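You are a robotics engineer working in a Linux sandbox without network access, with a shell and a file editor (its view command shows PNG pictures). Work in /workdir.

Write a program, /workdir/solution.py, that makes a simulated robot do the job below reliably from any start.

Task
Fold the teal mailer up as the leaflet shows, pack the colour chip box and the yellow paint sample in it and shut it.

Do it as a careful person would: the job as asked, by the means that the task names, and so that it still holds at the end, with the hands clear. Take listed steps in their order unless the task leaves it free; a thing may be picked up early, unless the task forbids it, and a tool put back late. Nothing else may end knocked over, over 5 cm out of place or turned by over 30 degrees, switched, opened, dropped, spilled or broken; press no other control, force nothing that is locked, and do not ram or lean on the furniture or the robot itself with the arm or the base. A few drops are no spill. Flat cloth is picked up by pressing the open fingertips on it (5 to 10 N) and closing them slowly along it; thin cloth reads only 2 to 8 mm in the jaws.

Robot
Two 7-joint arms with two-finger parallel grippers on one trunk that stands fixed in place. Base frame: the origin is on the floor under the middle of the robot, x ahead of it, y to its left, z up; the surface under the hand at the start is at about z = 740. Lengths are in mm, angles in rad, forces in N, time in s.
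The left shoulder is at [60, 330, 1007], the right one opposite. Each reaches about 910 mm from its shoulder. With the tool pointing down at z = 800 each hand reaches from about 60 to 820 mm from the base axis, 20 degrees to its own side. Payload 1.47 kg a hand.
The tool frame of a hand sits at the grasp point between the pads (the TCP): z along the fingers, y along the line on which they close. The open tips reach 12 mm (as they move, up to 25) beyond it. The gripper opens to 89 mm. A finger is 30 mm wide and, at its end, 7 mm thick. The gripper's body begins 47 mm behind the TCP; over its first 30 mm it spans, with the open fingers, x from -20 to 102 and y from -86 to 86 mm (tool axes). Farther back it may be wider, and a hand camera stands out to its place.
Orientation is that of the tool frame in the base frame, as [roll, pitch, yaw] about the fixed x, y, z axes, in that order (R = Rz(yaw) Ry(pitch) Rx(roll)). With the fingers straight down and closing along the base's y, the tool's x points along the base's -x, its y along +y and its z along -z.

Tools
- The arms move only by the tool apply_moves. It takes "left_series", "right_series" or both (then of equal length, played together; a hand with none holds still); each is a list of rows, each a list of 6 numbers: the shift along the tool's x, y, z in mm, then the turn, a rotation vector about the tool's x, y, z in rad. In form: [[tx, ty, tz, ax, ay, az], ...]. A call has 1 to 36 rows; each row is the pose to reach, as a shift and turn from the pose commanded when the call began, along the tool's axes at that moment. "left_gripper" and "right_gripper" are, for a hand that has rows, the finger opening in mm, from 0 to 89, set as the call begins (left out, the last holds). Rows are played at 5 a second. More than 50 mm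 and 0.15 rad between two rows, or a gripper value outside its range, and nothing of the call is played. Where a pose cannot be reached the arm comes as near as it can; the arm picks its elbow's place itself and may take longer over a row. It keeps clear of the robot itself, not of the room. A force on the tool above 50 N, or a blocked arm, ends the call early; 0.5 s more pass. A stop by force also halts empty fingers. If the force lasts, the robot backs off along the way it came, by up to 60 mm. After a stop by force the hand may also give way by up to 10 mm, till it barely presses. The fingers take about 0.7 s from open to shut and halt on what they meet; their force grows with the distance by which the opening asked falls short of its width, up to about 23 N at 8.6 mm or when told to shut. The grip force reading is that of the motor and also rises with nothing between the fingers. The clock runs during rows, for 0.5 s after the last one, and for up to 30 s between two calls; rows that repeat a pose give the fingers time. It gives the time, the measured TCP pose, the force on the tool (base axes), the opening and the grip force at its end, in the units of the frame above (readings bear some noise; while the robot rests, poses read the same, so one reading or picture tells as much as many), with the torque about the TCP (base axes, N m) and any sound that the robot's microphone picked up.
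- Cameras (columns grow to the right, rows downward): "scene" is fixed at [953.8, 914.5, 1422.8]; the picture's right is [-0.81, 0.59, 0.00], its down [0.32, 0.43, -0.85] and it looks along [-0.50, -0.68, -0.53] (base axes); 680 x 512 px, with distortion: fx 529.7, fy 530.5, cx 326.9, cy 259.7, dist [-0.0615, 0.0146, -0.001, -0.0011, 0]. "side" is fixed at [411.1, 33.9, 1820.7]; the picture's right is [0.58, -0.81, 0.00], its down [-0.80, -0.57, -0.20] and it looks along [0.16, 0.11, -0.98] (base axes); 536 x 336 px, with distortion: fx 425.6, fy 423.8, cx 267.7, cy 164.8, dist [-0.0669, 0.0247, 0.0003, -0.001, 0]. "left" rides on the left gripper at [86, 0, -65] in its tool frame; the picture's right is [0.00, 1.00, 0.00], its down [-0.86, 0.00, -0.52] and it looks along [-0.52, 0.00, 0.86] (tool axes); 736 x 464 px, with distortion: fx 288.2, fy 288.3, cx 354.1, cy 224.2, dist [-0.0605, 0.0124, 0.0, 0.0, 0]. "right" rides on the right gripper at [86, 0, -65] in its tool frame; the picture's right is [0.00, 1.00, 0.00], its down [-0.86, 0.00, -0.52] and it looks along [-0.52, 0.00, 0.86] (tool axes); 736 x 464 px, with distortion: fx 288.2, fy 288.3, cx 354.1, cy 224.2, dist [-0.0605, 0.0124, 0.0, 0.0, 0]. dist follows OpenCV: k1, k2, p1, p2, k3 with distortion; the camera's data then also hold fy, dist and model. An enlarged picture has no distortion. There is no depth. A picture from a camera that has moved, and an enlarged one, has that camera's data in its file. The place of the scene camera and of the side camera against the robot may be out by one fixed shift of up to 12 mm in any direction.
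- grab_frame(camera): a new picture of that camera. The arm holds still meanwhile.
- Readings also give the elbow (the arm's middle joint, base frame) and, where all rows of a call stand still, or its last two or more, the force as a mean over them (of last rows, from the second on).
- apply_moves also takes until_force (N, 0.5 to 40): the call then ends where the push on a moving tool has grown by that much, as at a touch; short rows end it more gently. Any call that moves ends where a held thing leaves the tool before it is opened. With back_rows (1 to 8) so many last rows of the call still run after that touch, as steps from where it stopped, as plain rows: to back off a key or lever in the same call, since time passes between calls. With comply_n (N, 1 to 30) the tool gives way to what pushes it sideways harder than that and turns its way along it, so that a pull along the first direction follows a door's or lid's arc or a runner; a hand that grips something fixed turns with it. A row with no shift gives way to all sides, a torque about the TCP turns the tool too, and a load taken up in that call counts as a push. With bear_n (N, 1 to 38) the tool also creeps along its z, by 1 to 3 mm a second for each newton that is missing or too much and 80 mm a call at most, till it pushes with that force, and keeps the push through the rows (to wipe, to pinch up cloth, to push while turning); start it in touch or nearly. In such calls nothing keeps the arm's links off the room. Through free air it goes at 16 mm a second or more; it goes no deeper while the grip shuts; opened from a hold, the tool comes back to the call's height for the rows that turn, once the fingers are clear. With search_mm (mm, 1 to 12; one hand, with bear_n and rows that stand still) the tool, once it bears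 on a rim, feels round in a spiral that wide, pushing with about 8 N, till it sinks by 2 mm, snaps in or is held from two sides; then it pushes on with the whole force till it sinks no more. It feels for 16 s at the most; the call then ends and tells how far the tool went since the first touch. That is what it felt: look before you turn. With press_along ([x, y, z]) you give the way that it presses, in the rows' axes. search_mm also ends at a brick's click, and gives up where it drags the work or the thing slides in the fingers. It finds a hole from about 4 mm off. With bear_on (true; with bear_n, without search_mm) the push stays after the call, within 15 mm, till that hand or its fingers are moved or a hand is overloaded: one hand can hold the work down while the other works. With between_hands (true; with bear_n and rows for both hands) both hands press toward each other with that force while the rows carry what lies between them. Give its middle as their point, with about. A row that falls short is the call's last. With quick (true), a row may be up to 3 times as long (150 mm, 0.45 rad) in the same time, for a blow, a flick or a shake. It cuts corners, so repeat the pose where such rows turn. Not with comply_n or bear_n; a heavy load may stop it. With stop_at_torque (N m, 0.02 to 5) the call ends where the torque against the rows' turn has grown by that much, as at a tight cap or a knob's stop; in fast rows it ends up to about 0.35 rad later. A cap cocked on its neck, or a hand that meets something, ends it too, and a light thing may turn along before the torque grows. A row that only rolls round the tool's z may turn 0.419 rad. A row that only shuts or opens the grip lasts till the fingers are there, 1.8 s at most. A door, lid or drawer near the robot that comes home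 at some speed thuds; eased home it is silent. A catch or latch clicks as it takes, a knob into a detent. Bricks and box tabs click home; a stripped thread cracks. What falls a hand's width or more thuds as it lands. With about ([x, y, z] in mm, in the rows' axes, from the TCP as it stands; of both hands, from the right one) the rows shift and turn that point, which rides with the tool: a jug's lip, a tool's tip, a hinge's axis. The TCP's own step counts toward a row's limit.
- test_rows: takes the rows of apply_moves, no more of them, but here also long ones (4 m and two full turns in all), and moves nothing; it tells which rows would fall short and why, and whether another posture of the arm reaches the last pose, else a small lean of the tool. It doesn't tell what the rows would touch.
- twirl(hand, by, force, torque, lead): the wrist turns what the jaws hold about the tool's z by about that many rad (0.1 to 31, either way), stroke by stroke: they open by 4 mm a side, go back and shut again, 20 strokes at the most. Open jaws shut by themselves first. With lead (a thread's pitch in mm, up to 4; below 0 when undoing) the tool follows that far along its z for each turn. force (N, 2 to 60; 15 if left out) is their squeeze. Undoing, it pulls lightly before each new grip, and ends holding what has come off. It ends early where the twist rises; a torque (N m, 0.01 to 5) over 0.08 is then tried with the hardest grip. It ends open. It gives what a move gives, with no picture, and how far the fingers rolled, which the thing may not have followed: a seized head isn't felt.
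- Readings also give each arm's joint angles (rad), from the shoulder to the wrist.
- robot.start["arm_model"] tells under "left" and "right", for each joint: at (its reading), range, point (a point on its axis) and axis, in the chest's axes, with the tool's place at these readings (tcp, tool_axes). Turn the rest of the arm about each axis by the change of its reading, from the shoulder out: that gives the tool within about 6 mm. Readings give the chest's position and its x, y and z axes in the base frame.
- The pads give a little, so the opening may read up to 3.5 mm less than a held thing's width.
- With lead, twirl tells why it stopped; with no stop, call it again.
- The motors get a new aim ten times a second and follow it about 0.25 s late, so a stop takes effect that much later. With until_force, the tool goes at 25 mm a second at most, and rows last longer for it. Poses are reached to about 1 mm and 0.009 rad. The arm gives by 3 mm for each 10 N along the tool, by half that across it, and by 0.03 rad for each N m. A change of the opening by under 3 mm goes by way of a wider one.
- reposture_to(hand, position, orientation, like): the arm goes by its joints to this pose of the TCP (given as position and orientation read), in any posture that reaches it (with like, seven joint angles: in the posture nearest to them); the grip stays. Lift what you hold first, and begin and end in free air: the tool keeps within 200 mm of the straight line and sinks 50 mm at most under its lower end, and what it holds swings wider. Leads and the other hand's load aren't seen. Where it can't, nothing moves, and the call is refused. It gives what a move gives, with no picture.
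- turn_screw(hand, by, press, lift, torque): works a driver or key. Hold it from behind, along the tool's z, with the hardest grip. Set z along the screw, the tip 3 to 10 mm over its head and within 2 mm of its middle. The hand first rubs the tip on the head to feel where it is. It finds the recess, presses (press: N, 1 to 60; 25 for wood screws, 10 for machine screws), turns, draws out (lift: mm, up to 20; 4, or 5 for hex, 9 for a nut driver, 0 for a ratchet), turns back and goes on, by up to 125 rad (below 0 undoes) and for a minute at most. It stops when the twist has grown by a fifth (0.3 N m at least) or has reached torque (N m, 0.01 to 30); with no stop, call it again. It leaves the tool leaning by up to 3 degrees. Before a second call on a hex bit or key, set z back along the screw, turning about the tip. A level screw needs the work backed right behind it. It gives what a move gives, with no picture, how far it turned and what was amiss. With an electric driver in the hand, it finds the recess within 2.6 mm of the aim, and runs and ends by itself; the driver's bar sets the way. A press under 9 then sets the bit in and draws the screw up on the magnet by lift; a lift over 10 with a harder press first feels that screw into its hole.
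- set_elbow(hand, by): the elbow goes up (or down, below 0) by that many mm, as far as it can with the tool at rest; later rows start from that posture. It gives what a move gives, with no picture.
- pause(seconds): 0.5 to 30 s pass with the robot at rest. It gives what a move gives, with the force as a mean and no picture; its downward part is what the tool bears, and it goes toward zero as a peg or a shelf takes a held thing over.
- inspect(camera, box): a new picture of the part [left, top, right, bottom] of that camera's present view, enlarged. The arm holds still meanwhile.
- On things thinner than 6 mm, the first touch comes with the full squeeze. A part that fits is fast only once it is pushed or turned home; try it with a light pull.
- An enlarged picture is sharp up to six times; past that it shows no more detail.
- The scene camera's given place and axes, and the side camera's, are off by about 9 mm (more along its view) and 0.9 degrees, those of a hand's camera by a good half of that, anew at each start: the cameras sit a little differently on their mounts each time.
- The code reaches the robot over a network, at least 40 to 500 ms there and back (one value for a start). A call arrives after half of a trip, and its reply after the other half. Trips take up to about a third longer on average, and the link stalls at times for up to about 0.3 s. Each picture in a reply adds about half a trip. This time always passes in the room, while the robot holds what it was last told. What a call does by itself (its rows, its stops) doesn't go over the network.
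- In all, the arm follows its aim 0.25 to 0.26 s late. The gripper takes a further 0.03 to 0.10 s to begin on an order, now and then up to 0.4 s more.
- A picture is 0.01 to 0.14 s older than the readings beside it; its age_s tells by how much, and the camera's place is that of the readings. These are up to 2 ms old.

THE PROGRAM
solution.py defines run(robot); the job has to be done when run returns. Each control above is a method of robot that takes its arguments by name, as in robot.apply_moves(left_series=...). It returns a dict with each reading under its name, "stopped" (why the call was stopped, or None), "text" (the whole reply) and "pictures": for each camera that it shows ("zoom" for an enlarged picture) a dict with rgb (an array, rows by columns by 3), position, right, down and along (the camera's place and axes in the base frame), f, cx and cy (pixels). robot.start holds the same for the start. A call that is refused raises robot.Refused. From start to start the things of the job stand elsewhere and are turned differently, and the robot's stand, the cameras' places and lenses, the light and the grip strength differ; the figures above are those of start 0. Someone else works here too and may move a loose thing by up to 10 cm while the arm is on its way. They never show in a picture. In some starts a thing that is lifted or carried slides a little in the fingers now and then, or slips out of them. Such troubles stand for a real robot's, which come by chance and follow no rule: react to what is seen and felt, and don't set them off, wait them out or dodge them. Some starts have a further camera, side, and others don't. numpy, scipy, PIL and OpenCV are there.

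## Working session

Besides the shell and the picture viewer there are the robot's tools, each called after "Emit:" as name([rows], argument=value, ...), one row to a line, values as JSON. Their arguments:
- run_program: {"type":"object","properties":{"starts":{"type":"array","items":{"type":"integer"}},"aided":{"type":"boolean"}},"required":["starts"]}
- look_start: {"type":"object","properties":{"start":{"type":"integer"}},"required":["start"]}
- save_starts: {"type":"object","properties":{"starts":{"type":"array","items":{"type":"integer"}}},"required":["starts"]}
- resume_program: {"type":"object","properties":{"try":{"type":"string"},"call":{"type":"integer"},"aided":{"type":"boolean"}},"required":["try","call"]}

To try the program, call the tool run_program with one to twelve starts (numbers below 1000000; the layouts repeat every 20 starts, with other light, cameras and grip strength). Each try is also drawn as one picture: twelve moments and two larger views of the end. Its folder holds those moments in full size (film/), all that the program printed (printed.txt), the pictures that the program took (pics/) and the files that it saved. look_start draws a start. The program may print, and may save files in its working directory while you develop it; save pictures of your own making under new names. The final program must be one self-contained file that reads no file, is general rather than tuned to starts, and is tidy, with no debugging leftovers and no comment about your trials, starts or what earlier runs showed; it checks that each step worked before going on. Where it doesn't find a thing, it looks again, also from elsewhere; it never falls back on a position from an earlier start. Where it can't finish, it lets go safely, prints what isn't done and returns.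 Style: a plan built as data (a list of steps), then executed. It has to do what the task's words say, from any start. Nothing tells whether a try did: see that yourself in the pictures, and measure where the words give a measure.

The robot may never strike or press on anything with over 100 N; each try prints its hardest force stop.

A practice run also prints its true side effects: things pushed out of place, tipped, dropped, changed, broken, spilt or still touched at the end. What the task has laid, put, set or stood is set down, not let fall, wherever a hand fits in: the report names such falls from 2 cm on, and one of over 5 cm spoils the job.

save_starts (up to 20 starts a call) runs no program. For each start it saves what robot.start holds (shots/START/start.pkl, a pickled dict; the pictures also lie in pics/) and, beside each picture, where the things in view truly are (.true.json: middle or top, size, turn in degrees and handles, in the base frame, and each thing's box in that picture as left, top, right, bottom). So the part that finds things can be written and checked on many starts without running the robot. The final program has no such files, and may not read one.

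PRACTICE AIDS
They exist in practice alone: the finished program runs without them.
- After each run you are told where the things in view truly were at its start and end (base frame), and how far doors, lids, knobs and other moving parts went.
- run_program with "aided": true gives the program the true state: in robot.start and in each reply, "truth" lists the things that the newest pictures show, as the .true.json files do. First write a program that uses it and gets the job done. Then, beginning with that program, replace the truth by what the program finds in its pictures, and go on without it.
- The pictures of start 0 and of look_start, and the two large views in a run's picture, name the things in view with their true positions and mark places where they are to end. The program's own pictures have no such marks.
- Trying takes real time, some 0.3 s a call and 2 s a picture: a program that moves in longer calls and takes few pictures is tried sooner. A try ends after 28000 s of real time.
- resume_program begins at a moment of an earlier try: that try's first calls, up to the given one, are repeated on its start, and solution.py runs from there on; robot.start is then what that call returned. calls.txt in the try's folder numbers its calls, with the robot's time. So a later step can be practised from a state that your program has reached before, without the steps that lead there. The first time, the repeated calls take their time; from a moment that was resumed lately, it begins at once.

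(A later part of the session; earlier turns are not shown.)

Emit:
run_program(starts=[200,201,202,203,204,205,206,207,208,209], aided=false)

```text
start 200: the program ran to its end; ended at 787 s after 395 calls; force stops 0; side effects: none; picture: runs/071_start200/film.png
truly, at the start (base frame, mm): teal mailer middle [560.0, 73.0, 741.0], turned -122.0 degrees; colour chip box middle [566.0, -156.0, 748.0], turned 50.0 degrees; teal mailer inside top [563.0, 71.0, 743.0], turned -122.0 degrees; yellow paint sample middle [574.0, 381.0, 750.0], turned 100.0 degrees; teal mailer right inner wall middle [466.0, -78.0, 741.0], turned to -0.0 degrees (shut 90.0, open 0.0); teal mailer right wall top middle [483.0, -51.0, 741.0], turned to -0.0 degrees (shut 90.0, open 0.0); teal mailer right outer wall middle [500.0, -23.0, 741.0], turned to -0.0 degrees (shut 90.0, open 0.0); teal mailer right back ear middle [573.0, -56.0, 741.0], turned to 0.0 degrees (shut 90.0, open 0.0); teal mailer right front ear middle [438.0, 28.0, 741.0], turned to -0.0 degrees (shut 90.0, open 0.0); teal mailer left front ear middle [547.0, 202.0, 741.0], turned to -0.0 degrees (shut 90.0, open 0.0); teal mailer front wall middle [492.0, 116.0, 741.0], turned to 0.0 degrees (shut 90.0, open 0.0); teal mailer right lid wing middle [647.0, -91.0, 741.0], turned to 0.0 degrees (shut 90.0, open 0.0); teal mailer back wall middle [629.0, 30.0, 741.0], turned to -0.0 degrees (shut 90.0, open 0.0); teal mailer left outer wall middle [620.0, 169.0, 741.0], turned to -0.0 degrees (shut 90.0, open 0.0); teal mailer left wall top middle [637.0, 197.0, 741.0], turned to -0.0 degrees (shut 90.0, open 0.0); teal mailer left inner wall middle [654.0, 224.0, 741.0], turned to -0.0 degrees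 (shut 90.0, open 0.0)
truly, at the end (base frame, mm): teal mailer middle [521.0, 44.0, 741.0], turned 91.0 degrees; teal mailer right wall top middle [520.0, 124.0, 800.0], turned to 90.7 degrees (shut 90.0, open 0.0); teal mailer left wall top middle [522.0, -37.0, 800.0], turned to 90.8 degrees (shut 90.0, open 0.0); teal mailer right outer wall middle [520.0, 127.0, 771.0], turned to 89.5 degrees (shut 90.0, open 0.0); teal mailer left outer wall middle [522.0, -40.0, 771.0], turned to 89.5 degrees (shut 90.0, open 0.0); teal mailer right lid wing middle [519.0, 116.0, 777.0], turned to 89.4 degrees (shut 90.0, open 0.0); teal mailer right inner wall middle [520.0, 120.0, 772.0], turned to 88.6 degrees (shut 90.0, open 0.0); teal mailer left lid wing middle [520.0, -28.0, 777.0], turned to 89.8 degrees (shut 90.0, open 0.0); teal mailer left inner wall middle [522.0, -33.0, 772.0], turned to 88.5 degrees (shut 90.0, open 0.0); teal mailer lid middle [520.0, 44.0, 798.0], turned to 91.3 degrees (shut 90.0, open 0.0); teal mailer front wall middle [573.0, 44.0, 771.0], turned to 89.1 degrees (shut 90.0, open 0.0); teal mailer tuck flap middle [570.0, 44.0, 770.0], turned to 88.2 degrees (shut 90.0, open 0.0); teal mailer back wall middle [470.0, 43.0, 771.0], turned to 91.3 degrees (shut 90.0, open 0.0); mailer leaflet middle [931.0, 68.0, 873.0], turned -88.0 degrees
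truly, parts that move: teal mailer right inner wall turns from 90 (shut) to 0 (open) degrees: -0 at the start, -0 to 108.2 on the way, 88.6 at the end; teal mailer right wall top turns from 90 (shut) to 0 (open) degrees: -0 at the start, -0 to 98 on the way, 90.7 at the end; teal mailer right outer wall turns from 90 (shut) to 0 (open) degrees: -0 at the start, -0 to 90.4 on the way, 89.5 at the end; teal mailer right back ear turns from 90 (shut) to 0 (open) degrees: 0 at the start, -40.1 to 160.5 on the way, 89.5 at the end; teal mailer right front ear turns from 90 (shut) to 0 (open) degrees: -0 at the start, -16.9 to 165.3 on the way, 89.4 at the end; teal mailer left front ear turns from 90 (shut) to 0 (open) degrees: -0 at the start, -16.9 to 164.7 on the way, 89.4 at the end; teal mailer front wall turns from 90 (shut) to 0 (open) degrees: 0 at the start, 0 to 144.5 on the way, 89.1 at the end; teal mailer right lid wing turns from 90 (shut) to 0 (open) degrees: 0 at the start, 0 to 170 on the way, 89.4 at the end
The mailer is folded, packed and shut.

start 201: the program ran to its end; ended at 697 s after 404 calls; force stops 0; side effects: none; picture: runs/071_start201/film.png
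truly, at the start (base frame, mm): teal mailer middle [686.0, -34.0, 741.0], turned 69.0 degrees; colour chip box middle [507.0, -158.0, 748.0], turned 83.0 degrees; teal mailer inside top [682.0, -33.0, 743.0], turned 69.0 degrees; yellow paint sample middle [689.0, 262.0, 750.0], turned -130.0 degrees; teal mailer left inner wall middle [622.0, -200.0, 741.0], turned to -0.0 degrees (shut 90.0, open 0.0); teal mailer left back ear middle [575.0, -102.0, 741.0], turned to 0.0 degrees (shut 90.0, open 0.0); teal mailer left wall top middle [634.0, -171.0, 741.0], turned to -0.0 degrees (shut 90.0, open 0.0); teal mailer left lid wing middle [502.0, -64.0, 741.0], turned to 0.0 degrees (shut 90.0, open 0.0); teal mailer left outer wall middle [646.0, -140.0, 741.0], turned to -0.0 degrees (shut 90.0, open 0.0); teal mailer right lid wing middle [569.0, 110.0, 741.0], turned to 0.0 degrees (shut 90.0, open 0.0); teal mailer tuck flap middle [465.0, 50.0, 741.0], turned to -0.0 degrees (shut 90.0, open 0.0); teal mailer left front ear middle [724.0, -158.0, 741.0], turned to -0.0 degrees (shut 90.0, open 0.0); teal mailer back wall middle [610.0, -5.0, 741.0], turned to -0.0 degrees (shut 90.0, open 0.0); teal mailer lid middle [536.0, 23.0, 741.0], turned to -0.0 degrees (shut 90.0, open 0.0); teal mailer right back ear middle [648.0, 90.0, 741.0], turned to 0.0 degrees (shut 90.0, open 0.0); teal mailer front wall middle [761.0, -63.0, 741.0], turned to 0.0 degrees (shut 90.0, open 0.0)
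truly, at the end (base frame, mm): teal mailer middle [529.0, 35.0, 741.0], turned 93.0 degrees; teal mailer left wall top middle [533.0, -46.0, 801.0], turned to 90.2 degrees (shut 90.0, open 0.0); teal mailer right wall top middle [525.0, 115.0, 801.0], turned to 89.6 degrees (shut 90.0, open 0.0); teal mailer left outer wall middle [533.0, -49.0, 771.0], turned to 89.5 degrees (shut 90.0, open 0.0); teal mailer left lid wing middle [532.0, -38.0, 777.0], turned to 89.0 degrees (shut 90.0, open 0.0); teal mailer left inner wall middle [533.0, -42.0, 772.0], turned to 89.1 degrees (shut 90.0, open 0.0); teal mailer right outer wall middle [524.0, 118.0, 771.0], turned to 89.5 degrees (shut 90.0, open 0.0); teal mailer right inner wall middle [525.0, 111.0, 772.0], turned to 89.7 degrees (shut 90.0, open 0.0); teal mailer right lid wing middle [524.0, 106.0, 777.0], turned to 90.0 degrees (shut 90.0, open 0.0); teal mailer lid middle [529.0, 35.0, 798.0], turned to 91.3 degrees (shut 90.0, open 0.0); teal mailer front wall middle [581.0, 37.0, 771.0], turned to 89.1 degrees (shut 90.0, open 0.0); teal mailer tuck flap middle [578.0, 37.0, 770.0], turned to 88.2 degrees (shut 90.0, open 0.0); teal mailer back wall middle [478.0, 32.0, 771.0], turned to 91.3 degrees (shut 90.0, open 0.0)
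truly, parts that move: teal mailer left inner wall turns from 90 (shut) to 0 (open) degrees: -0 at the start, -0 to 109.8 on the way, 89.1 at the end; teal mailer left back ear turns from 90 (shut) to 0 (open) degrees: 0 at the start, -37.1 to 160.6 on the way, 89.5 at the end; teal mailer left wall top turns from 90 (shut) to 0 (open) degrees: -0 at the start, -0.9 to 96.3 on the way, 90.2 at the end; teal mailer left lid wing turns from 90 (shut) to 0 (open) degrees: 0 at the start, 0 to 169.2 on the way, 89 at the end; teal mailer left outer wall turns from 90 (shut) to 0 (open) degrees: -0 at the start, -0.3 to 90.4 on the way, 89.5 at the end; teal mailer right lid wing turns from 90 (shut) to 0 (open) degrees: 0 at the start, 0 to 172 on the way, 90 at the end; teal mailer tuck flap turns from 90 (shut) to 0 (open) degrees: -0 at the start, -0 to 114.1 on the way, 88.2 at the end; teal mailer left front ear turns from 90 (shut) to 0 (open) degrees: -0 at the start, -14.6 to 162.6 on the way, 89.4 at the end
The mailer is folded, packed and shut.

start 202: the program ran to its end; ended at 780 s after 379 calls; force stops 0; side effects: none; picture: runs/071_start202/film.png
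truly, at the start (base frame, mm): teal mailer middle [550.0, 85.0, 741.0], turned -78.0 degrees; colour chip box middle [542.0, -325.0, 748.0], turned -25.0 degrees; teal mailer inside top [554.0, 86.0, 743.0], turned -78.0 degrees; yellow paint sample middle [590.0, 459.0, 750.0], turned -58.0 degrees; teal mailer left inner wall middle [514.0, 259.0, 741.0], turned to -0.0 degrees (shut 90.0, open 0.0); teal mailer left wall top middle [520.0, 228.0, 741.0], turned to -0.0 degrees (shut 90.0, open 0.0); teal mailer left outer wall middle [527.0, 195.0, 741.0], turned to -0.0 degrees (shut 90.0, open 0.0); teal mailer left front ear middle [451.0, 169.0, 741.0], turned to -0.0 degrees (shut 90.0, open 0.0); teal mailer left back ear middle [607.0, 201.0, 741.0], turned to 0.0 degrees (shut 90.0, open 0.0); teal mailer front wall middle [471.0, 68.0, 741.0], turned to 0.0 degrees (shut 90.0, open 0.0); teal mailer back wall middle [629.0, 101.0, 741.0], turned to -0.0 degrees (shut 90.0, open 0.0); teal mailer left lid wing middle [688.0, 209.0, 741.0], turned to 0.0 degrees (shut 90.0, open 0.0); teal mailer right front ear middle [493.0, -32.0, 741.0], turned to -0.0 degrees (shut 90.0, open 0.0); teal mailer lid middle [707.0, 117.0, 741.0], turned to -0.0 degrees (shut 90.0, open 0.0); teal mailer right wall top middle [580.0, -58.0, 741.0], turned to -0.0 degrees (shut 90.0, open 0.0); teal mailer right inner wall middle [586.0, -89.0, 741.0], turned to -0.0 degrees (shut 90.0, open 0.0)
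truly, at the end (base frame, mm): teal mailer middle [528.0, 42.0, 741.0], turned 90.0 degrees; teal mailer right wall top middle [527.0, 122.0, 800.0], turned to 91.5 degrees (shut 90.0, open 0.0); teal mailer left wall top middle [528.0, -38.0, 801.0], turned to 89.7 degrees (shut 90.0, open 0.0); teal mailer right outer wall middle [527.0, 125.0, 771.0], turned to 89.5 degrees (shut 90.0, open 0.0); teal mailer right inner wall middle [527.0, 118.0, 772.0], turned to 87.8 degrees (shut 90.0, open 0.0); teal mailer right lid wing middle [526.0, 113.0, 777.0], turned to 91.6 degrees (shut 90.0, open 0.0); teal mailer left outer wall middle [528.0, -42.0, 771.0], turned to 89.5 degrees (shut 90.0, open 0.0); teal mailer left lid wing middle [527.0, -31.0, 777.0], turned to 89.0 degrees (shut 90.0, open 0.0); teal mailer left inner wall middle [528.0, -35.0, 772.0], turned to 89.6 degrees (shut 90.0, open 0.0); teal mailer lid middle [527.0, 42.0, 798.0], turned to 91.4 degrees (shut 90.0, open 0.0); teal mailer front wall middle [580.0, 42.0, 771.0], turned to 89.1 degrees (shut 90.0, open 0.0); teal mailer tuck flap middle [577.0, 42.0, 770.0], turned to 88.2 degrees (shut 90.0, open 0.0); teal mailer back wall middle [477.0, 41.0, 771.0], turned to 91.3 degrees (shut 90.0, open 0.0); mailer leaflet middle [962.0, 99.0, 873.0], turned -96.0 degrees
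truly, parts that move: teal mailer left inner wall turns from 90 (shut) to 0 (open) degrees: -0 at the start, -0 to 110.2 on the way, 89.6 at the end; teal mailer left wall top turns from 90 (shut) to 0 (open) degrees: -0 at the start, -0.9 to 98.1 on the way, 89.7 at the end; teal mailer left outer wall turns from 90 (shut) to 0 (open) degrees: -0 at the start, -0.1 to 90.4 on the way, 89.5 at the end; teal mailer left front ear turns from 90 (shut) to 0 (open) degrees: -0 at the start, -15.5 to 162.6 on the way, 89.4 at the end; teal mailer left back ear turns from 90 (shut) to 0 (open) degrees: 0 at the start, -42.3 to 157.4 on the way, 89.5 at the end; teal mailer front wall turns from 90 (shut) to 0 (open) degrees: 0 at the start, 0 to 144 on the way, 89.1 at the end; teal mailer back wall turns from 90 (shut) to 0 (open) degrees: -0 at the start, -0 to 153.1 on the way, 91.3 at the end; teal mailer left lid wing turns from 90 (shut) to 0 (open) degrees: 0 at the start, 0 to 167.7 on the way, 89 at the end
The mailer is folded, packed and shut.

start 203: the program ran to its end; ended at 789 s after 406 calls; force stops 0; side effects: none; picture: runs/071_start203/film.png
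truly, at the start (base frame, mm): teal mailer middle [657.0, 97.0, 741.0], turned 67.0 degrees; colour chip box middle [489.0, -320.0, 748.0], turned -144.0 degrees; teal mailer inside top [653.0, 98.0, 743.0], turned 67.0 degrees; yellow paint sample middle [530.0, 342.0, 750.0], turned -61.0 degrees; teal mailer tuck flap middle [440.0, 189.0, 741.0], turned to -0.0 degrees (shut 90.0, open 0.0); teal mailer lid middle [509.0, 159.0, 741.0], turned to -0.0 degrees (shut 90.0, open 0.0); teal mailer left lid wing middle [473.0, 73.0, 741.0], turned to 0.0 degrees (shut 90.0, open 0.0); teal mailer right lid wing middle [546.0, 246.0, 741.0], turned to 0.0 degrees (shut 90.0, open 0.0); teal mailer back wall middle [582.0, 128.0, 741.0], turned to -0.0 degrees (shut 90.0, open 0.0); teal mailer left back ear middle [544.0, 34.0, 741.0], turned to 0.0 degrees (shut 90.0, open 0.0); teal mailer right back ear middle [624.0, 222.0, 741.0], turned to 0.0 degrees (shut 90.0, open 0.0); teal mailer left inner wall middle [588.0, -67.0, 741.0], turned to -0.0 degrees (shut 90.0, open 0.0); teal mailer left wall top middle [600.0, -38.0, 741.0], turned to -0.0 degrees (shut 90.0, open 0.0); teal mailer left outer wall middle [613.0, -7.0, 741.0], turned to -0.0 degrees (shut 90.0, open 0.0); teal mailer right outer wall middle [701.0, 201.0, 741.0], turned to -0.0 degrees (shut 90.0, open 0.0); teal mailer right wall top middle [714.0, 231.0, 741.0], turned to -0.0 degrees (shut 90.0, open 0.0)
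truly, at the end (base frame, mm): teal mailer middle [530.0, 40.0, 741.0], turned 93.0 degrees; teal mailer left wall top middle [534.0, -40.0, 800.0], turned to 91.6 degrees (shut 90.0, open 0.0); teal mailer right wall top middle [527.0, 120.0, 800.0], turned to 90.6 degrees (shut 90.0, open 0.0); teal mailer left outer wall middle [534.0, -44.0, 771.0], turned to 89.5 degrees (shut 90.0, open 0.0); teal mailer right outer wall middle [527.0, 123.0, 771.0], turned to 89.5 degrees (shut 90.0, open 0.0); teal mailer left lid wing middle [532.0, -32.0, 777.0], turned to 89.9 degrees (shut 90.0, open 0.0); teal mailer left inner wall middle [533.0, -36.0, 772.0], turned to 87.7 degrees (shut 90.0, open 0.0); teal mailer right lid wing middle [526.0, 112.0, 777.0], turned to 90.5 degrees (shut 90.0, open 0.0); teal mailer right inner wall middle [527.0, 116.0, 772.0], turned to 88.7 degrees (shut 90.0, open 0.0); teal mailer lid middle [530.0, 40.0, 798.0], turned to 91.3 degrees (shut 90.0, open 0.0); teal mailer front wall middle [582.0, 42.0, 771.0], turned to 89.1 degrees (shut 90.0, open 0.0); teal mailer tuck flap middle [579.0, 42.0, 770.0], turned to 88.2 degrees (shut 90.0, open 0.0); teal mailer back wall middle [479.0, 38.0, 771.0], turned to 91.3 degrees (shut 90.0, open 0.0); mailer leaflet middle [943.0, 51.0, 873.0], turned -75.0 degrees
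truly, parts that move: teal mailer tuck flap turns from 90 (shut) to 0 (open) degrees: -0 at the start, -0.1 to 115.4 on the way, 88.2 at the end; teal mailer lid turns from 90 (shut) to 0 (open) degrees: -0 at the start, -31.3 to 91.4 on the way, 91.3 at the end; teal mailer left lid wing turns from 90 (shut) to 0 (open) degrees: 0 at the start, 0 to 171.4 on the way, 89.9 at the end; teal mailer right lid wing turns from 90 (shut) to 0 (open) degrees: 0 at the start, 0 to 172 on the way, 90.5 at the end; teal mailer back wall turns from 90 (shut) to 0 (open) degrees: -0 at the start, -0 to 152 on the way, 91.3 at the end; teal mailer left back ear turns from 90 (shut) to 0 (open) degrees: 0 at the start, -38.3 to 157.7 on the way, 89.5 at the end; teal mailer right back ear turns from 90 (shut) to 0 (open) degrees: 0 at the start, -38.3 to 161.9 on the way, 89.5 at the end; teal mailer left inner wall turns from 90 (shut) to 0 (open) degrees: -0 at the start, -0 to 108.7 on the way, 87.7 at the end
The mailer is folded, packed and shut.

start 204: the program ran to its end; ended at 655 s after 394 calls; force stops 0; side effects: none; picture: runs/071_start204/film.png
truly, at the start (base frame, mm): teal mailer middle [613.0, 34.0, 741.0], turned 152.0 degrees; colour chip box middle [533.0, -356.0, 748.0], turned -159.0 degrees; teal mailer inside top [611.0, 30.0, 743.0], turned 152.0 degrees; yellow paint sample middle [745.0, 291.0, 750.0], turned -110.0 degrees; teal mailer tuck flap middle [502.0, -174.0, 741.0], turned to -0.0 degrees (shut 90.0, open 0.0); teal mailer right lid wing middle [455.0, -64.0, 741.0], turned to 0.0 degrees (shut 90.0, open 0.0); teal mailer lid middle [537.0, -108.0, 741.0], turned to -0.0 degrees (shut 90.0, open 0.0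); teal mailer right inner wall middle [456.0, 118.0, 741.0], turned to -0.0 degrees (shut 90.0, open 0.0); teal mailer right wall top middle [484.0, 103.0, 741.0], turned to -0.0 degrees (shut 90.0, open 0.0); teal mailer left lid wing middle [620.0, -152.0, 741.0], turned to 0.0 degrees (shut 90.0, open 0.0); teal mailer right front ear middle [560.0, 152.0, 741.0], turned to -0.0 degrees (shut 90.0, open 0.0); teal mailer right outer wall middle [513.0, 87.0, 741.0], turned to -0.0 degrees (shut 90.0, open 0.0); teal mailer right back ear middle [485.0, 12.0, 741.0], turned to 0.0 degrees (shut 90.0, open 0.0); teal mailer back wall middle [575.0, -38.0, 741.0], turned to -0.0 degrees (shut 90.0, open 0.0); teal mailer left back ear middle [666.0, -85.0, 741.0], turned to 0.0 degrees (shut 90.0, open 0.0); teal mailer front wall middle [651.0, 105.0, 741.0], turned to 0.0 degrees (shut 90.0, open 0.0)
truly, at the end (base frame, mm): teal mailer middle [527.0, 40.0, 741.0], turned 87.0 degrees; teal mailer right wall top middle [531.0, 121.0, 801.0], turned to 85.9 degrees (shut 90.0, open 0.0); teal mailer left wall top middle [524.0, -40.0, 800.0], turned to 90.9 degrees (shut 90.0, open 0.0); teal mailer right outer wall middle [531.0, 124.0, 771.0], turned to 89.5 degrees (shut 90.0, open 0.0); teal mailer left outer wall middle [523.0, -43.0, 771.0], turned to 89.5 degrees (shut 90.0, open 0.0); teal mailer right lid wing middle [529.0, 113.0, 777.0], turned to 89.0 degrees (shut 90.0, open 0.0); teal mailer right inner wall middle [531.0, 117.0, 772.0], turned to 93.4 degrees (shut 90.0, open 0.0); teal mailer left lid wing middle [523.0, -32.0, 777.0], turned to 89.0 degrees (shut 90.0, open 0.0); teal mailer left inner wall middle [524.0, -36.0, 772.0], turned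 to 88.4 degrees (shut 90.0, open 0.0); teal mailer lid middle [527.0, 40.0, 798.0], turned to 91.3 degrees (shut 90.0, open 0.0); teal mailer front wall middle [579.0, 38.0, 771.0], turned to 89.1 degrees (shut 90.0, open 0.0); teal mailer tuck flap middle [576.0, 38.0, 770.0], turned to 88.2 degrees (shut 90.0, open 0.0); teal mailer back wall middle [476.0, 43.0, 771.0], turned to 91.3 degrees (shut 90.0, open 0.0); mailer leaflet middle [940.0, 34.0, 873.0], turned -97.0 degrees
truly, parts that move: teal mailer tuck flap turns from 90 (shut) to 0 (open) degrees: -0 at the start, -0.1 to 113.5 on the way, 88.2 at the end; teal mailer right lid wing turns from 90 (shut) to 0 (open) degrees: 0 at the start, 0 to 170.6 on the way, 89 at the end; teal mailer lid turns from 90 (shut) to 0 (open) degrees: -0 at the start, -32.4 to 91.4 on the way, 91.3 at the end; teal mailer right inner wall turns from 90 (shut) to 0 (open) degrees: -0 at the start, -0 to 109.8 on the way, 93.4 at the end; teal mailer right wall top turns from 90 (shut) to 0 (open) degrees: -0 at the start, -0 to 93 on the way, 85.9 at the end; teal mailer left lid wing turns from 90 (shut) to 0 (open) degrees: 0 at the start, 0 to 170 on the way, 89 at the end; teal mailer right front ear turns from 90 (shut) to 0 (open) degrees: -0 at the start, -15.4 to 163.2 on the way, 89.4 at the end; teal mailer right outer wall turns from 90 (shut) to 0 (open) degrees: -0 at the start, -0 to 90.4 on the way, 89.5 at the end
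Trying to pack the yellow paint sample: it slipped out of the fingers.
The mailer is folded, packed and shut.

start 205: the program ran to its end; ended at 631 s after 383 calls; force stops 0; side effects: none; picture: runs/071_start205/film.png
truly, at the start (base frame, mm): teal mailer middle [506.0, -40.0, 741.0], turned -51.0 degrees; colour chip box middle [577.0, -394.0, 748.0], turned 68.0 degrees; teal mailer inside top [509.0, -37.0, 743.0], turned -51.0 degrees; yellow paint sample middle [510.0, 267.0, 750.0], turned 108.0 degrees; teal mailer left lid wing middle [572.0, 134.0, 741.0], turned to 0.0 degrees (shut 90.0, open 0.0); teal mailer left back ear middle [504.0, 90.0, 741.0], turned to 0.0 degrees (shut 90.0, open 0.0); teal mailer lid middle [631.0, 61.0, 741.0], turned to -0.0 degrees (shut 90.0, open 0.0); teal mailer tuck flap middle [690.0, 108.0, 741.0], turned to -0.0 degrees (shut 90.0, open 0.0); teal mailer back wall middle [569.0, 11.0, 741.0], turned to -0.0 degrees (shut 90.0, open 0.0); teal mailer left wall top middle [414.0, 74.0, 741.0], turned to -0.0 degrees (shut 90.0, open 0.0); teal mailer left outer wall middle [435.0, 48.0, 741.0], turned to -0.0 degrees (shut 90.0, open 0.0); teal mailer left inner wall middle [394.0, 99.0, 741.0], turned to -0.0 degrees (shut 90.0, open 0.0); teal mailer right lid wing middle [690.0, -12.0, 741.0], turned to 0.0 degrees (shut 90.0, open 0.0); teal mailer left front ear middle [380.0, -10.0, 741.0], turned to -0.0 degrees (shut 90.0, open 0.0); teal mailer right back ear middle [632.0, -70.0, 741.0], turned to 0.0 degrees (shut 90.0, open 0.0); teal mailer front wall middle [443.0, -90.0, 741.0], turned to 0.0 degrees (shut 90.0, open 0.0)
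truly, at the end (base frame, mm): teal mailer middle [536.0, 41.0, 741.0], turned 94.0 degrees; teal mailer left wall top middle [541.0, -39.0, 800.0], turned to 92.1 degrees (shut 90.0, open 0.0); teal mailer right wall top middle [531.0, 121.0, 801.0], turned to 88.7 degrees (shut 90.0, open 0.0); teal mailer left outer wall middle [541.0, -43.0, 771.0], turned to 89.5 degrees (shut 90.0, open 0.0); teal mailer right outer wall middle [531.0, 124.0, 771.0], turned to 89.5 degrees (shut 90.0, open 0.0); teal mailer left lid wing middle [539.0, -32.0, 777.0], turned to 89.0 degrees (shut 90.0, open 0.0); teal mailer left inner wall middle [540.0, -36.0, 772.0], turned to 87.2 degrees (shut 90.0, open 0.0); teal mailer right lid wing middle [530.0, 113.0, 777.0], turned to 89.0 degrees (shut 90.0, open 0.0); teal mailer right inner wall middle [531.0, 117.0, 772.0], turned to 90.6 degrees (shut 90.0, open 0.0); teal mailer lid middle [535.0, 41.0, 798.0], turned to 91.3 degrees (shut 90.0, open 0.0); teal mailer front wall middle [588.0, 44.0, 771.0], turned to 89.1 degrees (shut 90.0, open 0.0); teal mailer tuck flap middle [585.0, 44.0, 770.0], turned to 88.2 degrees (shut 90.0, open 0.0); teal mailer back wall middle [485.0, 37.0, 771.0], turned to 91.3 degrees (shut 90.0, open 0.0); mailer leaflet middle [881.0, -46.0, 873.0], turned -76.0 degrees
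truly, parts that move: teal mailer left lid wing turns from 90 (shut) to 0 (open) degrees: 0 at the start, 0 to 171.1 on the way, 89 at the end; teal mailer left back ear turns from 90 (shut) to 0 (open) degrees: 0 at the start, -36.7 to 160.5 on the way, 89.5 at the end; teal mailer lid turns from 90 (shut) to 0 (open) degrees: -0 at the start, -31.2 to 91.4 on the way, 91.3 at the end; teal mailer tuck flap turns from 90 (shut) to 0 (open) degrees: -0 at the start, -0 to 117 on the way, 88.2 at the end; teal mailer back wall turns from 90 (shut) to 0 (open) degrees: -0 at the start, -0 to 151.6 on the way, 91.3 at the end; teal mailer left wall top turns from 90 (shut) to 0 (open) degrees: -0 at the start, -0.9 to 95.2 on the way, 92.1 at the end; teal mailer left outer wall turns from 90 (shut) to 0 (open) degrees: -0 at the start, -0.1 to 90.4 on the way, 89.5 at the end; teal mailer left inner wall turns from 90 (shut) to 0 (open) degrees: -0 at the start, -0 to 108.9 on the way, 87.2 at the end
The mailer is folded, packed and shut.

start 206: the program ran to its end; ended at 662 s after 381 calls; force stops 0; side effects: none; picture: runs/071_start206/film.png
truly, at the start (base frame, mm): teal mailer middle [549.0, -79.0, 741.0], turned -57.0 degrees; colour chip box middle [704.0, -349.0, 748.0], turned -97.0 degrees; teal mailer inside top [552.0, -77.0, 743.0], turned -57.0 degrees; yellow paint sample middle [648.0, 311.0, 750.0], turned -179.0 degrees
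truly, at the end (base frame, mm): teal mailer middle [533.0, 38.0, 741.0], turned 92.0 degrees; teal mailer left wall top middle [535.0, -42.0, 801.0], turned to 89.4 degrees (shut 90.0, open 0.0); teal mailer right wall top middle [530.0, 118.0, 800.0], turned to 90.8 degrees (shut 90.0, open 0.0); teal mailer left outer wall middle [535.0, -45.0, 771.0], turned to 89.5 degrees (shut 90.0, open 0.0); teal mailer left lid wing middle [534.0, -34.0, 777.0], turned to 89.0 degrees (shut 90.0, open 0.0); teal mailer right outer wall middle [530.0, 122.0, 771.0], turned to 89.5 degrees (shut 90.0, open 0.0); teal mailer left inner wall middle [535.0, -38.0, 772.0], turned to 89.9 degrees (shut 90.0, open 0.0); teal mailer right inner wall middle [530.0, 115.0, 772.0], turned to 88.5 degrees (shut 90.0, open 0.0); teal mailer right lid wing middle [529.0, 110.0, 777.0], turned to 90.6 degrees (shut 90.0, open 0.0); teal mailer lid middle [533.0, 38.0, 798.0], turned to 91.3 degrees (shut 90.0, open 0.0); teal mailer front wall middle [585.0, 40.0, 771.0], turned to 89.1 degrees (shut 90.0, open 0.0); teal mailer tuck flap middle [582.0, 40.0, 770.0], turned to 88.2 degrees (shut 90.0, open 0.0); teal mailer back wall middle [482.0, 37.0, 771.0], turned to 91.3 degrees (shut 90.0, open 0.0); mailer leaflet middle [997.0, -63.0, 873.0], turned -95.0 degrees
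truly, parts that move: teal mailer left lid wing turns from 90 (shut) to 0 (open) degrees: 0 at the start, 0 to 170.1 on the way, 89 at the end; teal mailer left back ear turns from 90 (shut) to 0 (open) degrees: 0 at the start, -33.6 to 159.7 on the way, 89.5 at the end; teal mailer left inner wall turns from 90 (shut) to 0 (open) degrees: -0 at the start, -0 to 104.1 on the way, 89.9 at the end; teal mailer left wall top turns from 90 (shut) to 0 (open) degrees: -0 at the start, -0.9 to 97.3 on the way, 89.4 at the end; teal mailer left outer wall turns from 90 (shut) to 0 (open) degrees: -0 at the start, -0.2 to 90.4 on the way, 89.5 at the end; teal mailer lid turns from 90 (shut) to 0 (open) degrees: -0 at the start, -32.1 to 91.4 on the way, 91.3 at the end; teal mailer tuck flap turns from 90 (shut) to 0 (open) degrees: -0 at the start, -0 to 116.5 on the way, 88.2 at the end; teal mailer back wall turns from 90 (shut) to 0 (open) degrees: -0 at the start, -0 to 150.8 on the way, 91.3 at the end
The mailer is folded, packed and shut.

start 207: the program ran to its end; ended at 674 s after 401 calls; force stops 0; side effects: none; picture: runs/071_start207/film.png
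truly, at the start (base frame, mm): teal mailer middle [592.0, 101.0, 741.0], turned -172.0 degrees; colour chip box middle [547.0, -385.0, 748.0], turned 72.0 degrees; teal mailer inside top [593.0, 97.0, 743.0], turned -172.0 degrees; yellow paint sample middle [476.0, 315.0, 750.0], turned 146.0 degrees; teal mailer right front ear middle [479.0, 165.0, 741.0], turned to -0.0 degrees (shut 90.0, open 0.0); teal mailer right lid wing middle [523.0, -71.0, 741.0], turned to 0.0 degrees (shut 90.0, open 0.0); teal mailer front wall middle [580.0, 181.0, 741.0], turned to 0.0 degrees (shut 90.0, open 0.0); teal mailer right outer wall middle [480.0, 85.0, 741.0], turned to -0.0 degrees (shut 90.0, open 0.0); teal mailer right wall top middle [448.0, 80.0, 741.0], turned to -0.0 degrees (shut 90.0, open 0.0); teal mailer right back ear middle [502.0, 8.0, 741.0], turned to 0.0 degrees (shut 90.0, open 0.0); teal mailer right inner wall middle [416.0, 75.0, 741.0], turned to -0.0 degrees (shut 90.0, open 0.0); teal mailer tuck flap middle [626.0, -132.0, 741.0], turned to -0.0 degrees (shut 90.0, open 0.0); teal mailer lid middle [615.0, -57.0, 741.0], turned to -0.0 degrees (shut 90.0, open 0.0); teal mailer left front ear middle [682.0, 195.0, 741.0], turned to -0.0 degrees (shut 90.0, open 0.0); teal mailer back wall middle [604.0, 21.0, 741.0], turned to -0.0 degrees (shut 90.0, open 0.0); teal mailer left outer wall middle [704.0, 118.0, 741.0], turned to -0.0 degrees (shut 90.0, open 0.0)
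truly, at the end (base frame, mm): teal mailer middle [537.0, 40.0, 741.0], turned 90.0 degrees; teal mailer left wall top middle [536.0, -40.0, 800.0], turned to 91.5 degrees (shut 90.0, open 0.0); teal mailer right wall top middle [537.0, 120.0, 800.0], turned to 90.8 degrees (shut 90.0, open 0.0); teal mailer left outer wall middle [536.0, -44.0, 771.0], turned to 89.5 degrees (shut 90.0, open 0.0); teal mailer right outer wall middle [537.0, 123.0, 771.0], turned to 89.5 degrees (shut 90.0, open 0.0); teal mailer left lid wing middle [535.0, -32.0, 777.0], turned to 89.9 degrees (shut 90.0, open 0.0); teal mailer left inner wall middle [536.0, -36.0, 772.0], turned to 87.8 degrees (shut 90.0, open 0.0); teal mailer right lid wing middle [536.0, 112.0, 777.0], turned to 89.0 degrees (shut 90.0, open 0.0); teal mailer right inner wall middle [537.0, 116.0, 772.0], turned to 88.5 degrees (shut 90.0, open 0.0); teal mailer lid middle [536.0, 40.0, 798.0], turned to 91.3 degrees (shut 90.0, open 0.0); teal mailer front wall middle [589.0, 40.0, 771.0], turned to 89.1 degrees (shut 90.0, open 0.0); teal mailer tuck flap middle [586.0, 40.0, 770.0], turned to 88.2 degrees (shut 90.0, open 0.0); teal mailer back wall middle [486.0, 40.0, 771.0], turned to 91.3 degrees (shut 90.0, open 0.0); mailer leaflet middle [923.0, 0.0, 873.0], turned -102.0 degrees
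truly, parts that move: teal mailer right front ear turns from 90 (shut) to 0 (open) degrees: -0 at the start, -14.5 to 162.9 on the way, 89.4 at the end; teal mailer right lid wing turns from 90 (shut) to 0 (open) degrees: 0 at the start, 0 to 168.4 on the way, 89 at the end; teal mailer front wall turns from 90 (shut) to 0 (open) degrees: 0 at the start, 0 to 143.6 on the way, 89.1 at the end; teal mailer right outer wall turns from 90 (shut) to 0 (open) degrees: -0 at the start, -0 to 90.4 on the way, 89.5 at the end; teal mailer right wall top turns from 90 (shut) to 0 (open) degrees: -0 at the start, -0 to 92.9 on the way, 90.8 at the end; teal mailer right back ear turns from 90 (shut) to 0 (open) degrees: 0 at the start, -34.9 to 160.7 on the way, 89.5 at the end; teal mailer right inner wall turns from 90 (shut) to 0 (open) degrees: -0 at the start, -0 to 109 on the way, 88.5 at the end; teal mailer tuck flap turns from 90 (shut) to 0 (open) degrees: -0 at the start, -0 to 115.7 on the way, 88.2 at the end
Trying to move the goods out of the way: it slipped out of the fingers.
Trying to pack the yellow paint sample: it slipped out of the fingers.
The mailer is folded, packed and shut.

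start 208: the program ran to its end; ended at 617 s after 381 calls; force stops 0; side effects: none; picture: runs/071_start208/film.png
truly, at the start (base frame, mm): teal mailer middle [507.0, 145.0, 741.0], turned -39.0 degrees; colour chip box middle [638.0, -181.0, 748.0], turned -128.0 degrees; teal mailer inside top [509.0, 148.0, 743.0], turned -39.0 degrees; yellow paint sample middle [487.0, 455.0, 750.0], turned -142.0 degrees; teal mailer left back ear middle [477.0, 271.0, 741.0], turned to 0.0 degrees (shut 90.0, open 0.0); teal mailer left lid wing middle [535.0, 328.0, 741.0], turned to 0.0 degrees (shut 90.0, open 0.0); teal mailer left wall top middle [393.0, 236.0, 741.0], turned to -0.0 degrees (shut 90.0, open 0.0); teal mailer left outer wall middle [419.0, 216.0, 741.0], turned to -0.0 degrees (shut 90.0, open 0.0); teal mailer left inner wall middle [368.0, 256.0, 741.0], turned to -0.0 degrees (shut 90.0, open 0.0); teal mailer back wall middle [557.0, 208.0, 741.0], turned to -0.0 degrees (shut 90.0, open 0.0); teal mailer lid middle [607.0, 270.0, 741.0], turned to -0.0 degrees (shut 90.0, open 0.0); teal mailer tuck flap middle [655.0, 329.0, 741.0], turned to -0.0 degrees (shut 90.0, open 0.0); teal mailer left front ear middle [377.0, 147.0, 741.0], turned to -0.0 degrees (shut 90.0, open 0.0); teal mailer front wall middle [456.0, 82.0, 741.0], turned to 0.0 degrees (shut 90.0, open 0.0); teal mailer right lid wing middle [680.0, 211.0, 741.0], turned to 0.0 degrees (shut 90.0, open 0.0); teal mailer right back ear middle [636.0, 142.0, 741.0], turned to 0.0 degrees (shut 90.0, open 0.0)
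truly, at the end (base frame, mm): teal mailer middle [535.0, 40.0, 741.0], turned 88.0 degrees; teal mailer right wall top middle [538.0, 120.0, 800.0], turned to 90.5 degrees (shut 90.0, open 0.0); teal mailer left wall top middle [532.0, -41.0, 800.0], turned to 91.0 degrees (shut 90.0, open 0.0); teal mailer right outer wall middle [538.0, 123.0, 771.0], turned to 89.5 degrees (shut 90.0, open 0.0); teal mailer left outer wall middle [531.0, -44.0, 771.0], turned to 89.5 degrees (shut 90.0, open 0.0); teal mailer right lid wing middle [536.0, 112.0, 777.0], turned to 89.0 degrees (shut 90.0, open 0.0); teal mailer right inner wall middle [537.0, 116.0, 772.0], turned to 88.8 degrees (shut 90.0, open 0.0); teal mailer left lid wing middle [531.0, -32.0, 777.0], turned to 90.1 degrees (shut 90.0, open 0.0); teal mailer left inner wall middle [532.0, -37.0, 772.0], turned to 88.3 degrees (shut 90.0, open 0.0); teal mailer lid middle [534.0, 40.0, 798.0], turned to 91.3 degrees (shut 90.0, open 0.0); teal mailer front wall middle [586.0, 38.0, 771.0], turned to 89.1 degrees (shut 90.0, open 0.0); teal mailer tuck flap middle [583.0, 38.0, 770.0], turned to 88.2 degrees (shut 90.0, open 0.0); teal mailer back wall middle [484.0, 42.0, 771.0], turned to 91.3 degrees (shut 90.0, open 0.0); mailer leaflet middle [853.0, 25.0, 873.0], turned -90.0 degrees
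truly, parts that move: teal mailer left back ear turns from 90 (shut) to 0 (open) degrees: 0 at the start, -38.8 to 161.6 on the way, 89.5 at the end; teal mailer left lid wing turns from 90 (shut) to 0 (open) degrees: 0 at the start, 0 to 172 on the way, 90.1 at the end; teal mailer left wall top turns from 90 (shut) to 0 (open) degrees: -0 at the start, -0.9 to 94.7 on the way, 91 at the end; teal mailer left outer wall turns from 90 (shut) to 0 (open) degrees: -0 at the start, -0.1 to 90.4 on the way, 89.5 at the end; teal mailer left inner wall turns from 90 (shut) to 0 (open) degrees: -0 at the start, -0 to 110.1 on the way, 88.3 at the end; teal mailer back wall turns from 90 (shut) to 0 (open) degrees: -0 at the start, -0 to 152.3 on the way, 91.3 at the end; teal mailer lid turns from 90 (shut) to 0 (open) degrees: -0 at the start, -30.2 to 91.4 on the way, 91.3 at the end; teal mailer tuck flap turns from 90 (shut) to 0 (open) degrees: -0 at the start, -0.1 to 116.7 on the way, 88.2 at the end
The mailer is folded, packed and shut.

start 209: the program ran to its end; ended at 668 s after 400 calls; force stops 0; side effects: none; picture: runs/071_start209/film.png
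truly, at the start (base frame, mm): teal mailer middle [504.0, 56.0, 741.0], turned -100.0 degrees; colour chip box middle [534.0, -185.0, 748.0], turned -107.0 degrees; teal mailer inside top [508.0, 55.0, 743.0], turned -100.0 degrees; yellow paint sample middle [611.0, 310.0, 750.0], turned 91.0 degrees; teal mailer right inner wall middle [472.0, -119.0, 741.0], turned to -0.0 degrees (shut 90.0, open 0.0); teal mailer right wall top middle [478.0, -87.0, 741.0], turned to -0.0 degrees (shut 90.0, open 0.0); teal mailer right outer wall middle [484.0, -55.0, 741.0], turned to -0.0 degrees (shut 90.0, open 0.0); teal mailer right front ear middle [407.0, -30.0, 741.0], turned to -0.0 degrees (shut 90.0, open 0.0); teal mailer left inner wall middle [536.0, 231.0, 741.0], turned to -0.0 degrees (shut 90.0, open 0.0); teal mailer left front ear middle [444.0, 171.0, 741.0], turned to -0.0 degrees (shut 90.0, open 0.0); teal mailer left wall top middle [531.0, 200.0, 741.0], turned to -0.0 degrees (shut 90.0, open 0.0); teal mailer right back ear middle [564.0, -59.0, 741.0], turned to 0.0 degrees (shut 90.0, open 0.0); teal mailer left outer wall middle [525.0, 167.0, 741.0], turned to -0.0 degrees (shut 90.0, open 0.0); teal mailer left back ear middle [601.0, 143.0, 741.0], turned to 0.0 degrees (shut 90.0, open 0.0); teal mailer front wall middle [425.0, 71.0, 741.0], turned to 0.0 degrees (shut 90.0, open 0.0); teal mailer right lid wing middle [645.0, -65.0, 741.0], turned to 0.0 degrees (shut 90.0, open 0.0)
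truly, at the end (base frame, mm): teal mailer middle [535.0, 37.0, 741.0], turned 94.0 degrees; teal mailer left wall top middle [541.0, -43.0, 800.0], turned to 91.1 degrees (shut 90.0, open 0.0); teal mailer right wall top middle [529.0, 117.0, 801.0], turned to 89.0 degrees (shut 90.0, open 0.0); teal mailer left outer wall middle [541.0, -46.0, 771.0], turned to 89.5 degrees (shut 90.0, open 0.0); teal mailer left lid wing middle [539.0, -35.0, 777.0], turned to 89.0 degrees (shut 90.0, open 0.0); teal mailer left inner wall middle [540.0, -39.0, 772.0], turned to 88.2 degrees (shut 90.0, open 0.0); teal mailer right outer wall middle [529.0, 121.0, 771.0], turned to 89.5 degrees (shut 90.0, open 0.0); teal mailer right lid wing middle [528.0, 109.0, 777.0], turned to 89.6 degrees (shut 90.0, open 0.0); teal mailer right inner wall middle [529.0, 113.0, 772.0], turned to 90.3 degrees (shut 90.0, open 0.0); teal mailer lid middle [535.0, 37.0, 798.0], turned to 91.3 degrees (shut 90.0, open 0.0); teal mailer front wall middle [587.0, 41.0, 771.0], turned to 89.1 degrees (shut 90.0, open 0.0); teal mailer tuck flap middle [584.0, 41.0, 770.0], turned to 88.2 degrees (shut 90.0, open 0.0); teal mailer back wall middle [484.0, 33.0, 771.0], turned to 91.3 degrees (shut 90.0, open 0.0); mailer leaflet middle [912.0, 53.0, 873.0], turned -85.0 degrees
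truly, parts that move: teal mailer right inner wall turns from 90 (shut) to 0 (open) degrees: -0 at the start, -0 to 106.6 on the way, 90.3 at the end; teal mailer right wall top turns from 90 (shut) to 0 (open) degrees: -0 at the start, -0 to 95 on the way, 89 at the end; teal mailer right outer wall turns from 90 (shut) to 0 (open) degrees: -0 at the start, -0 to 90.4 on the way, 89.5 at the end; teal mailer right front ear turns from 90 (shut) to 0 (open) degrees: -0 at the start, -15.4 to 164.1 on the way, 89.4 at the end; teal mailer left inner wall turns from 90 (shut) to 0 (open) degrees: -0 at the start, -0 to 108.9 on the way, 88.2 at the end; teal mailer left front ear turns from 90 (shut) to 0 (open) degrees: -0 at the start, -15.4 to 163.3 on the way, 89.4 at the end; teal mailer left wall top turns from 90 (shut) to 0 (open) degrees: -0 at the start, -0.8 to 97.9 on the way, 91.1 at the end; teal mailer right back ear turns from 90 (shut) to 0 (open) degrees: 0 at the start, -39.2 to 161.8 on the way, 89.5 at the end
The mailer is folded, packed and shut.
```

```bash
cd /workdir && md5sum solution.py dev/final_v1.py && ls runs | tail -15 && ls runs/071_start200 && ls runs/071_start200/pics | head -80 && cat runs/071_start200/printed.txt && cat dev/sheet.py
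```

```text
07ae2228cd3ecfb33a47fff9a9f85235  solution.py
07ae2228cd3ecfb33a47fff9a9f85235  dev/final_v1.py
069_start178
069_start179
070_start181
070_start183
070_start185
071_start200
071_start201
071_start202
071_start203
071_start204
071_start205
071_start206
071_start207
071_start208
071_start209
calls.txt
film
film.png
pics
printed.txt
solution.py
000_left.json
000_left.png
000_right.json
000_right.png
000_scene.json
000_scene.png
000_side.json
000_side.png
006_left.json
006_left.png
007_right.json
007_right.png
012_left.json
012_left.png
013_right.json
013_right.png
015_left.json
015_left.png
016_right.json
016_right.png
017_scene.json
017_scene.png
018_side.json
018_side.png
022_left.json
022_left.png
024_left.json
024_left.png
041_right.json
041_right.png
043_right.json
043_right.png
057_left.json
057_left.png
058_right.json
058_right.png
059_scene.json
059_scene.png
060_side.json
060_side.png
069_left.json
069_left.png
100_right.json
100_right.png
115_left.json
115_left.png
116_right.json
116_right.png
118_scene.json
118_scene.png
119_side.json
119_side.png
126_left.json
126_left.png
152_left.json
152_left.png
153_right.json
153_right.png
154_scene.json
154_scene.png
155_side.json
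155_side.png
163_right.json
163_right.png
177_left.json
177_left.png
178_right.json
178_right.png
179_scene.json
179_scene.png
180_side.json
180_side.png
186_left.json
186_left.png
205_left.json
205_left.png
206_right.json
206_right.png
207_scene.json
207_scene.png
The mailer is folded, packed and shut.
import sys,glob
from PIL import Image, ImageDraw
import os
# usage: sheet.py run|last pattern cols width [idx...]
run=sys.argv[1]
if run=='last': run=sorted(glob.glob('/workdir/runs/*'),key=os.path.getmtime)[-1]
else: run=glob.glob('/workdir/runs/'+run+'*')[0]
pat=sys.argv[2]; cols=int(sys.argv[3]); w=int(sys.argv[4])
fs=sorted(glob.glob(run+'/pics/*'+pat+'*.png')) if pat!='film' else sorted(glob.glob(run+'/film/*.png'))
if len(sys.argv)>5: fs=[fs[int(i)] for i in sys.argv[5:]]
ims=[Image.open(f).convert('RGB') for f in fs]
h=max(int(i.height*w/i.width) for i in ims)
rows=(len(ims)+cols-1)//cols
W=Image.new('RGB',(cols*w,rows*h))
for k,(i,f) in enumerate(zip(ims,fs)):
    j=i.resize((w,int(i.height*w/i.width)),Image.LANCZOS); ImageDraw.Draw(j).text((4,4),f'{k}:'+os.path.basename(f)[:-4],fill=(255,255,0))
    W.paste(j,((k%cols)*w,(k//cols)*h))
W.save('/workdir/v/a.jpg',quality=90); print(run,len(fs),W.size)
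```

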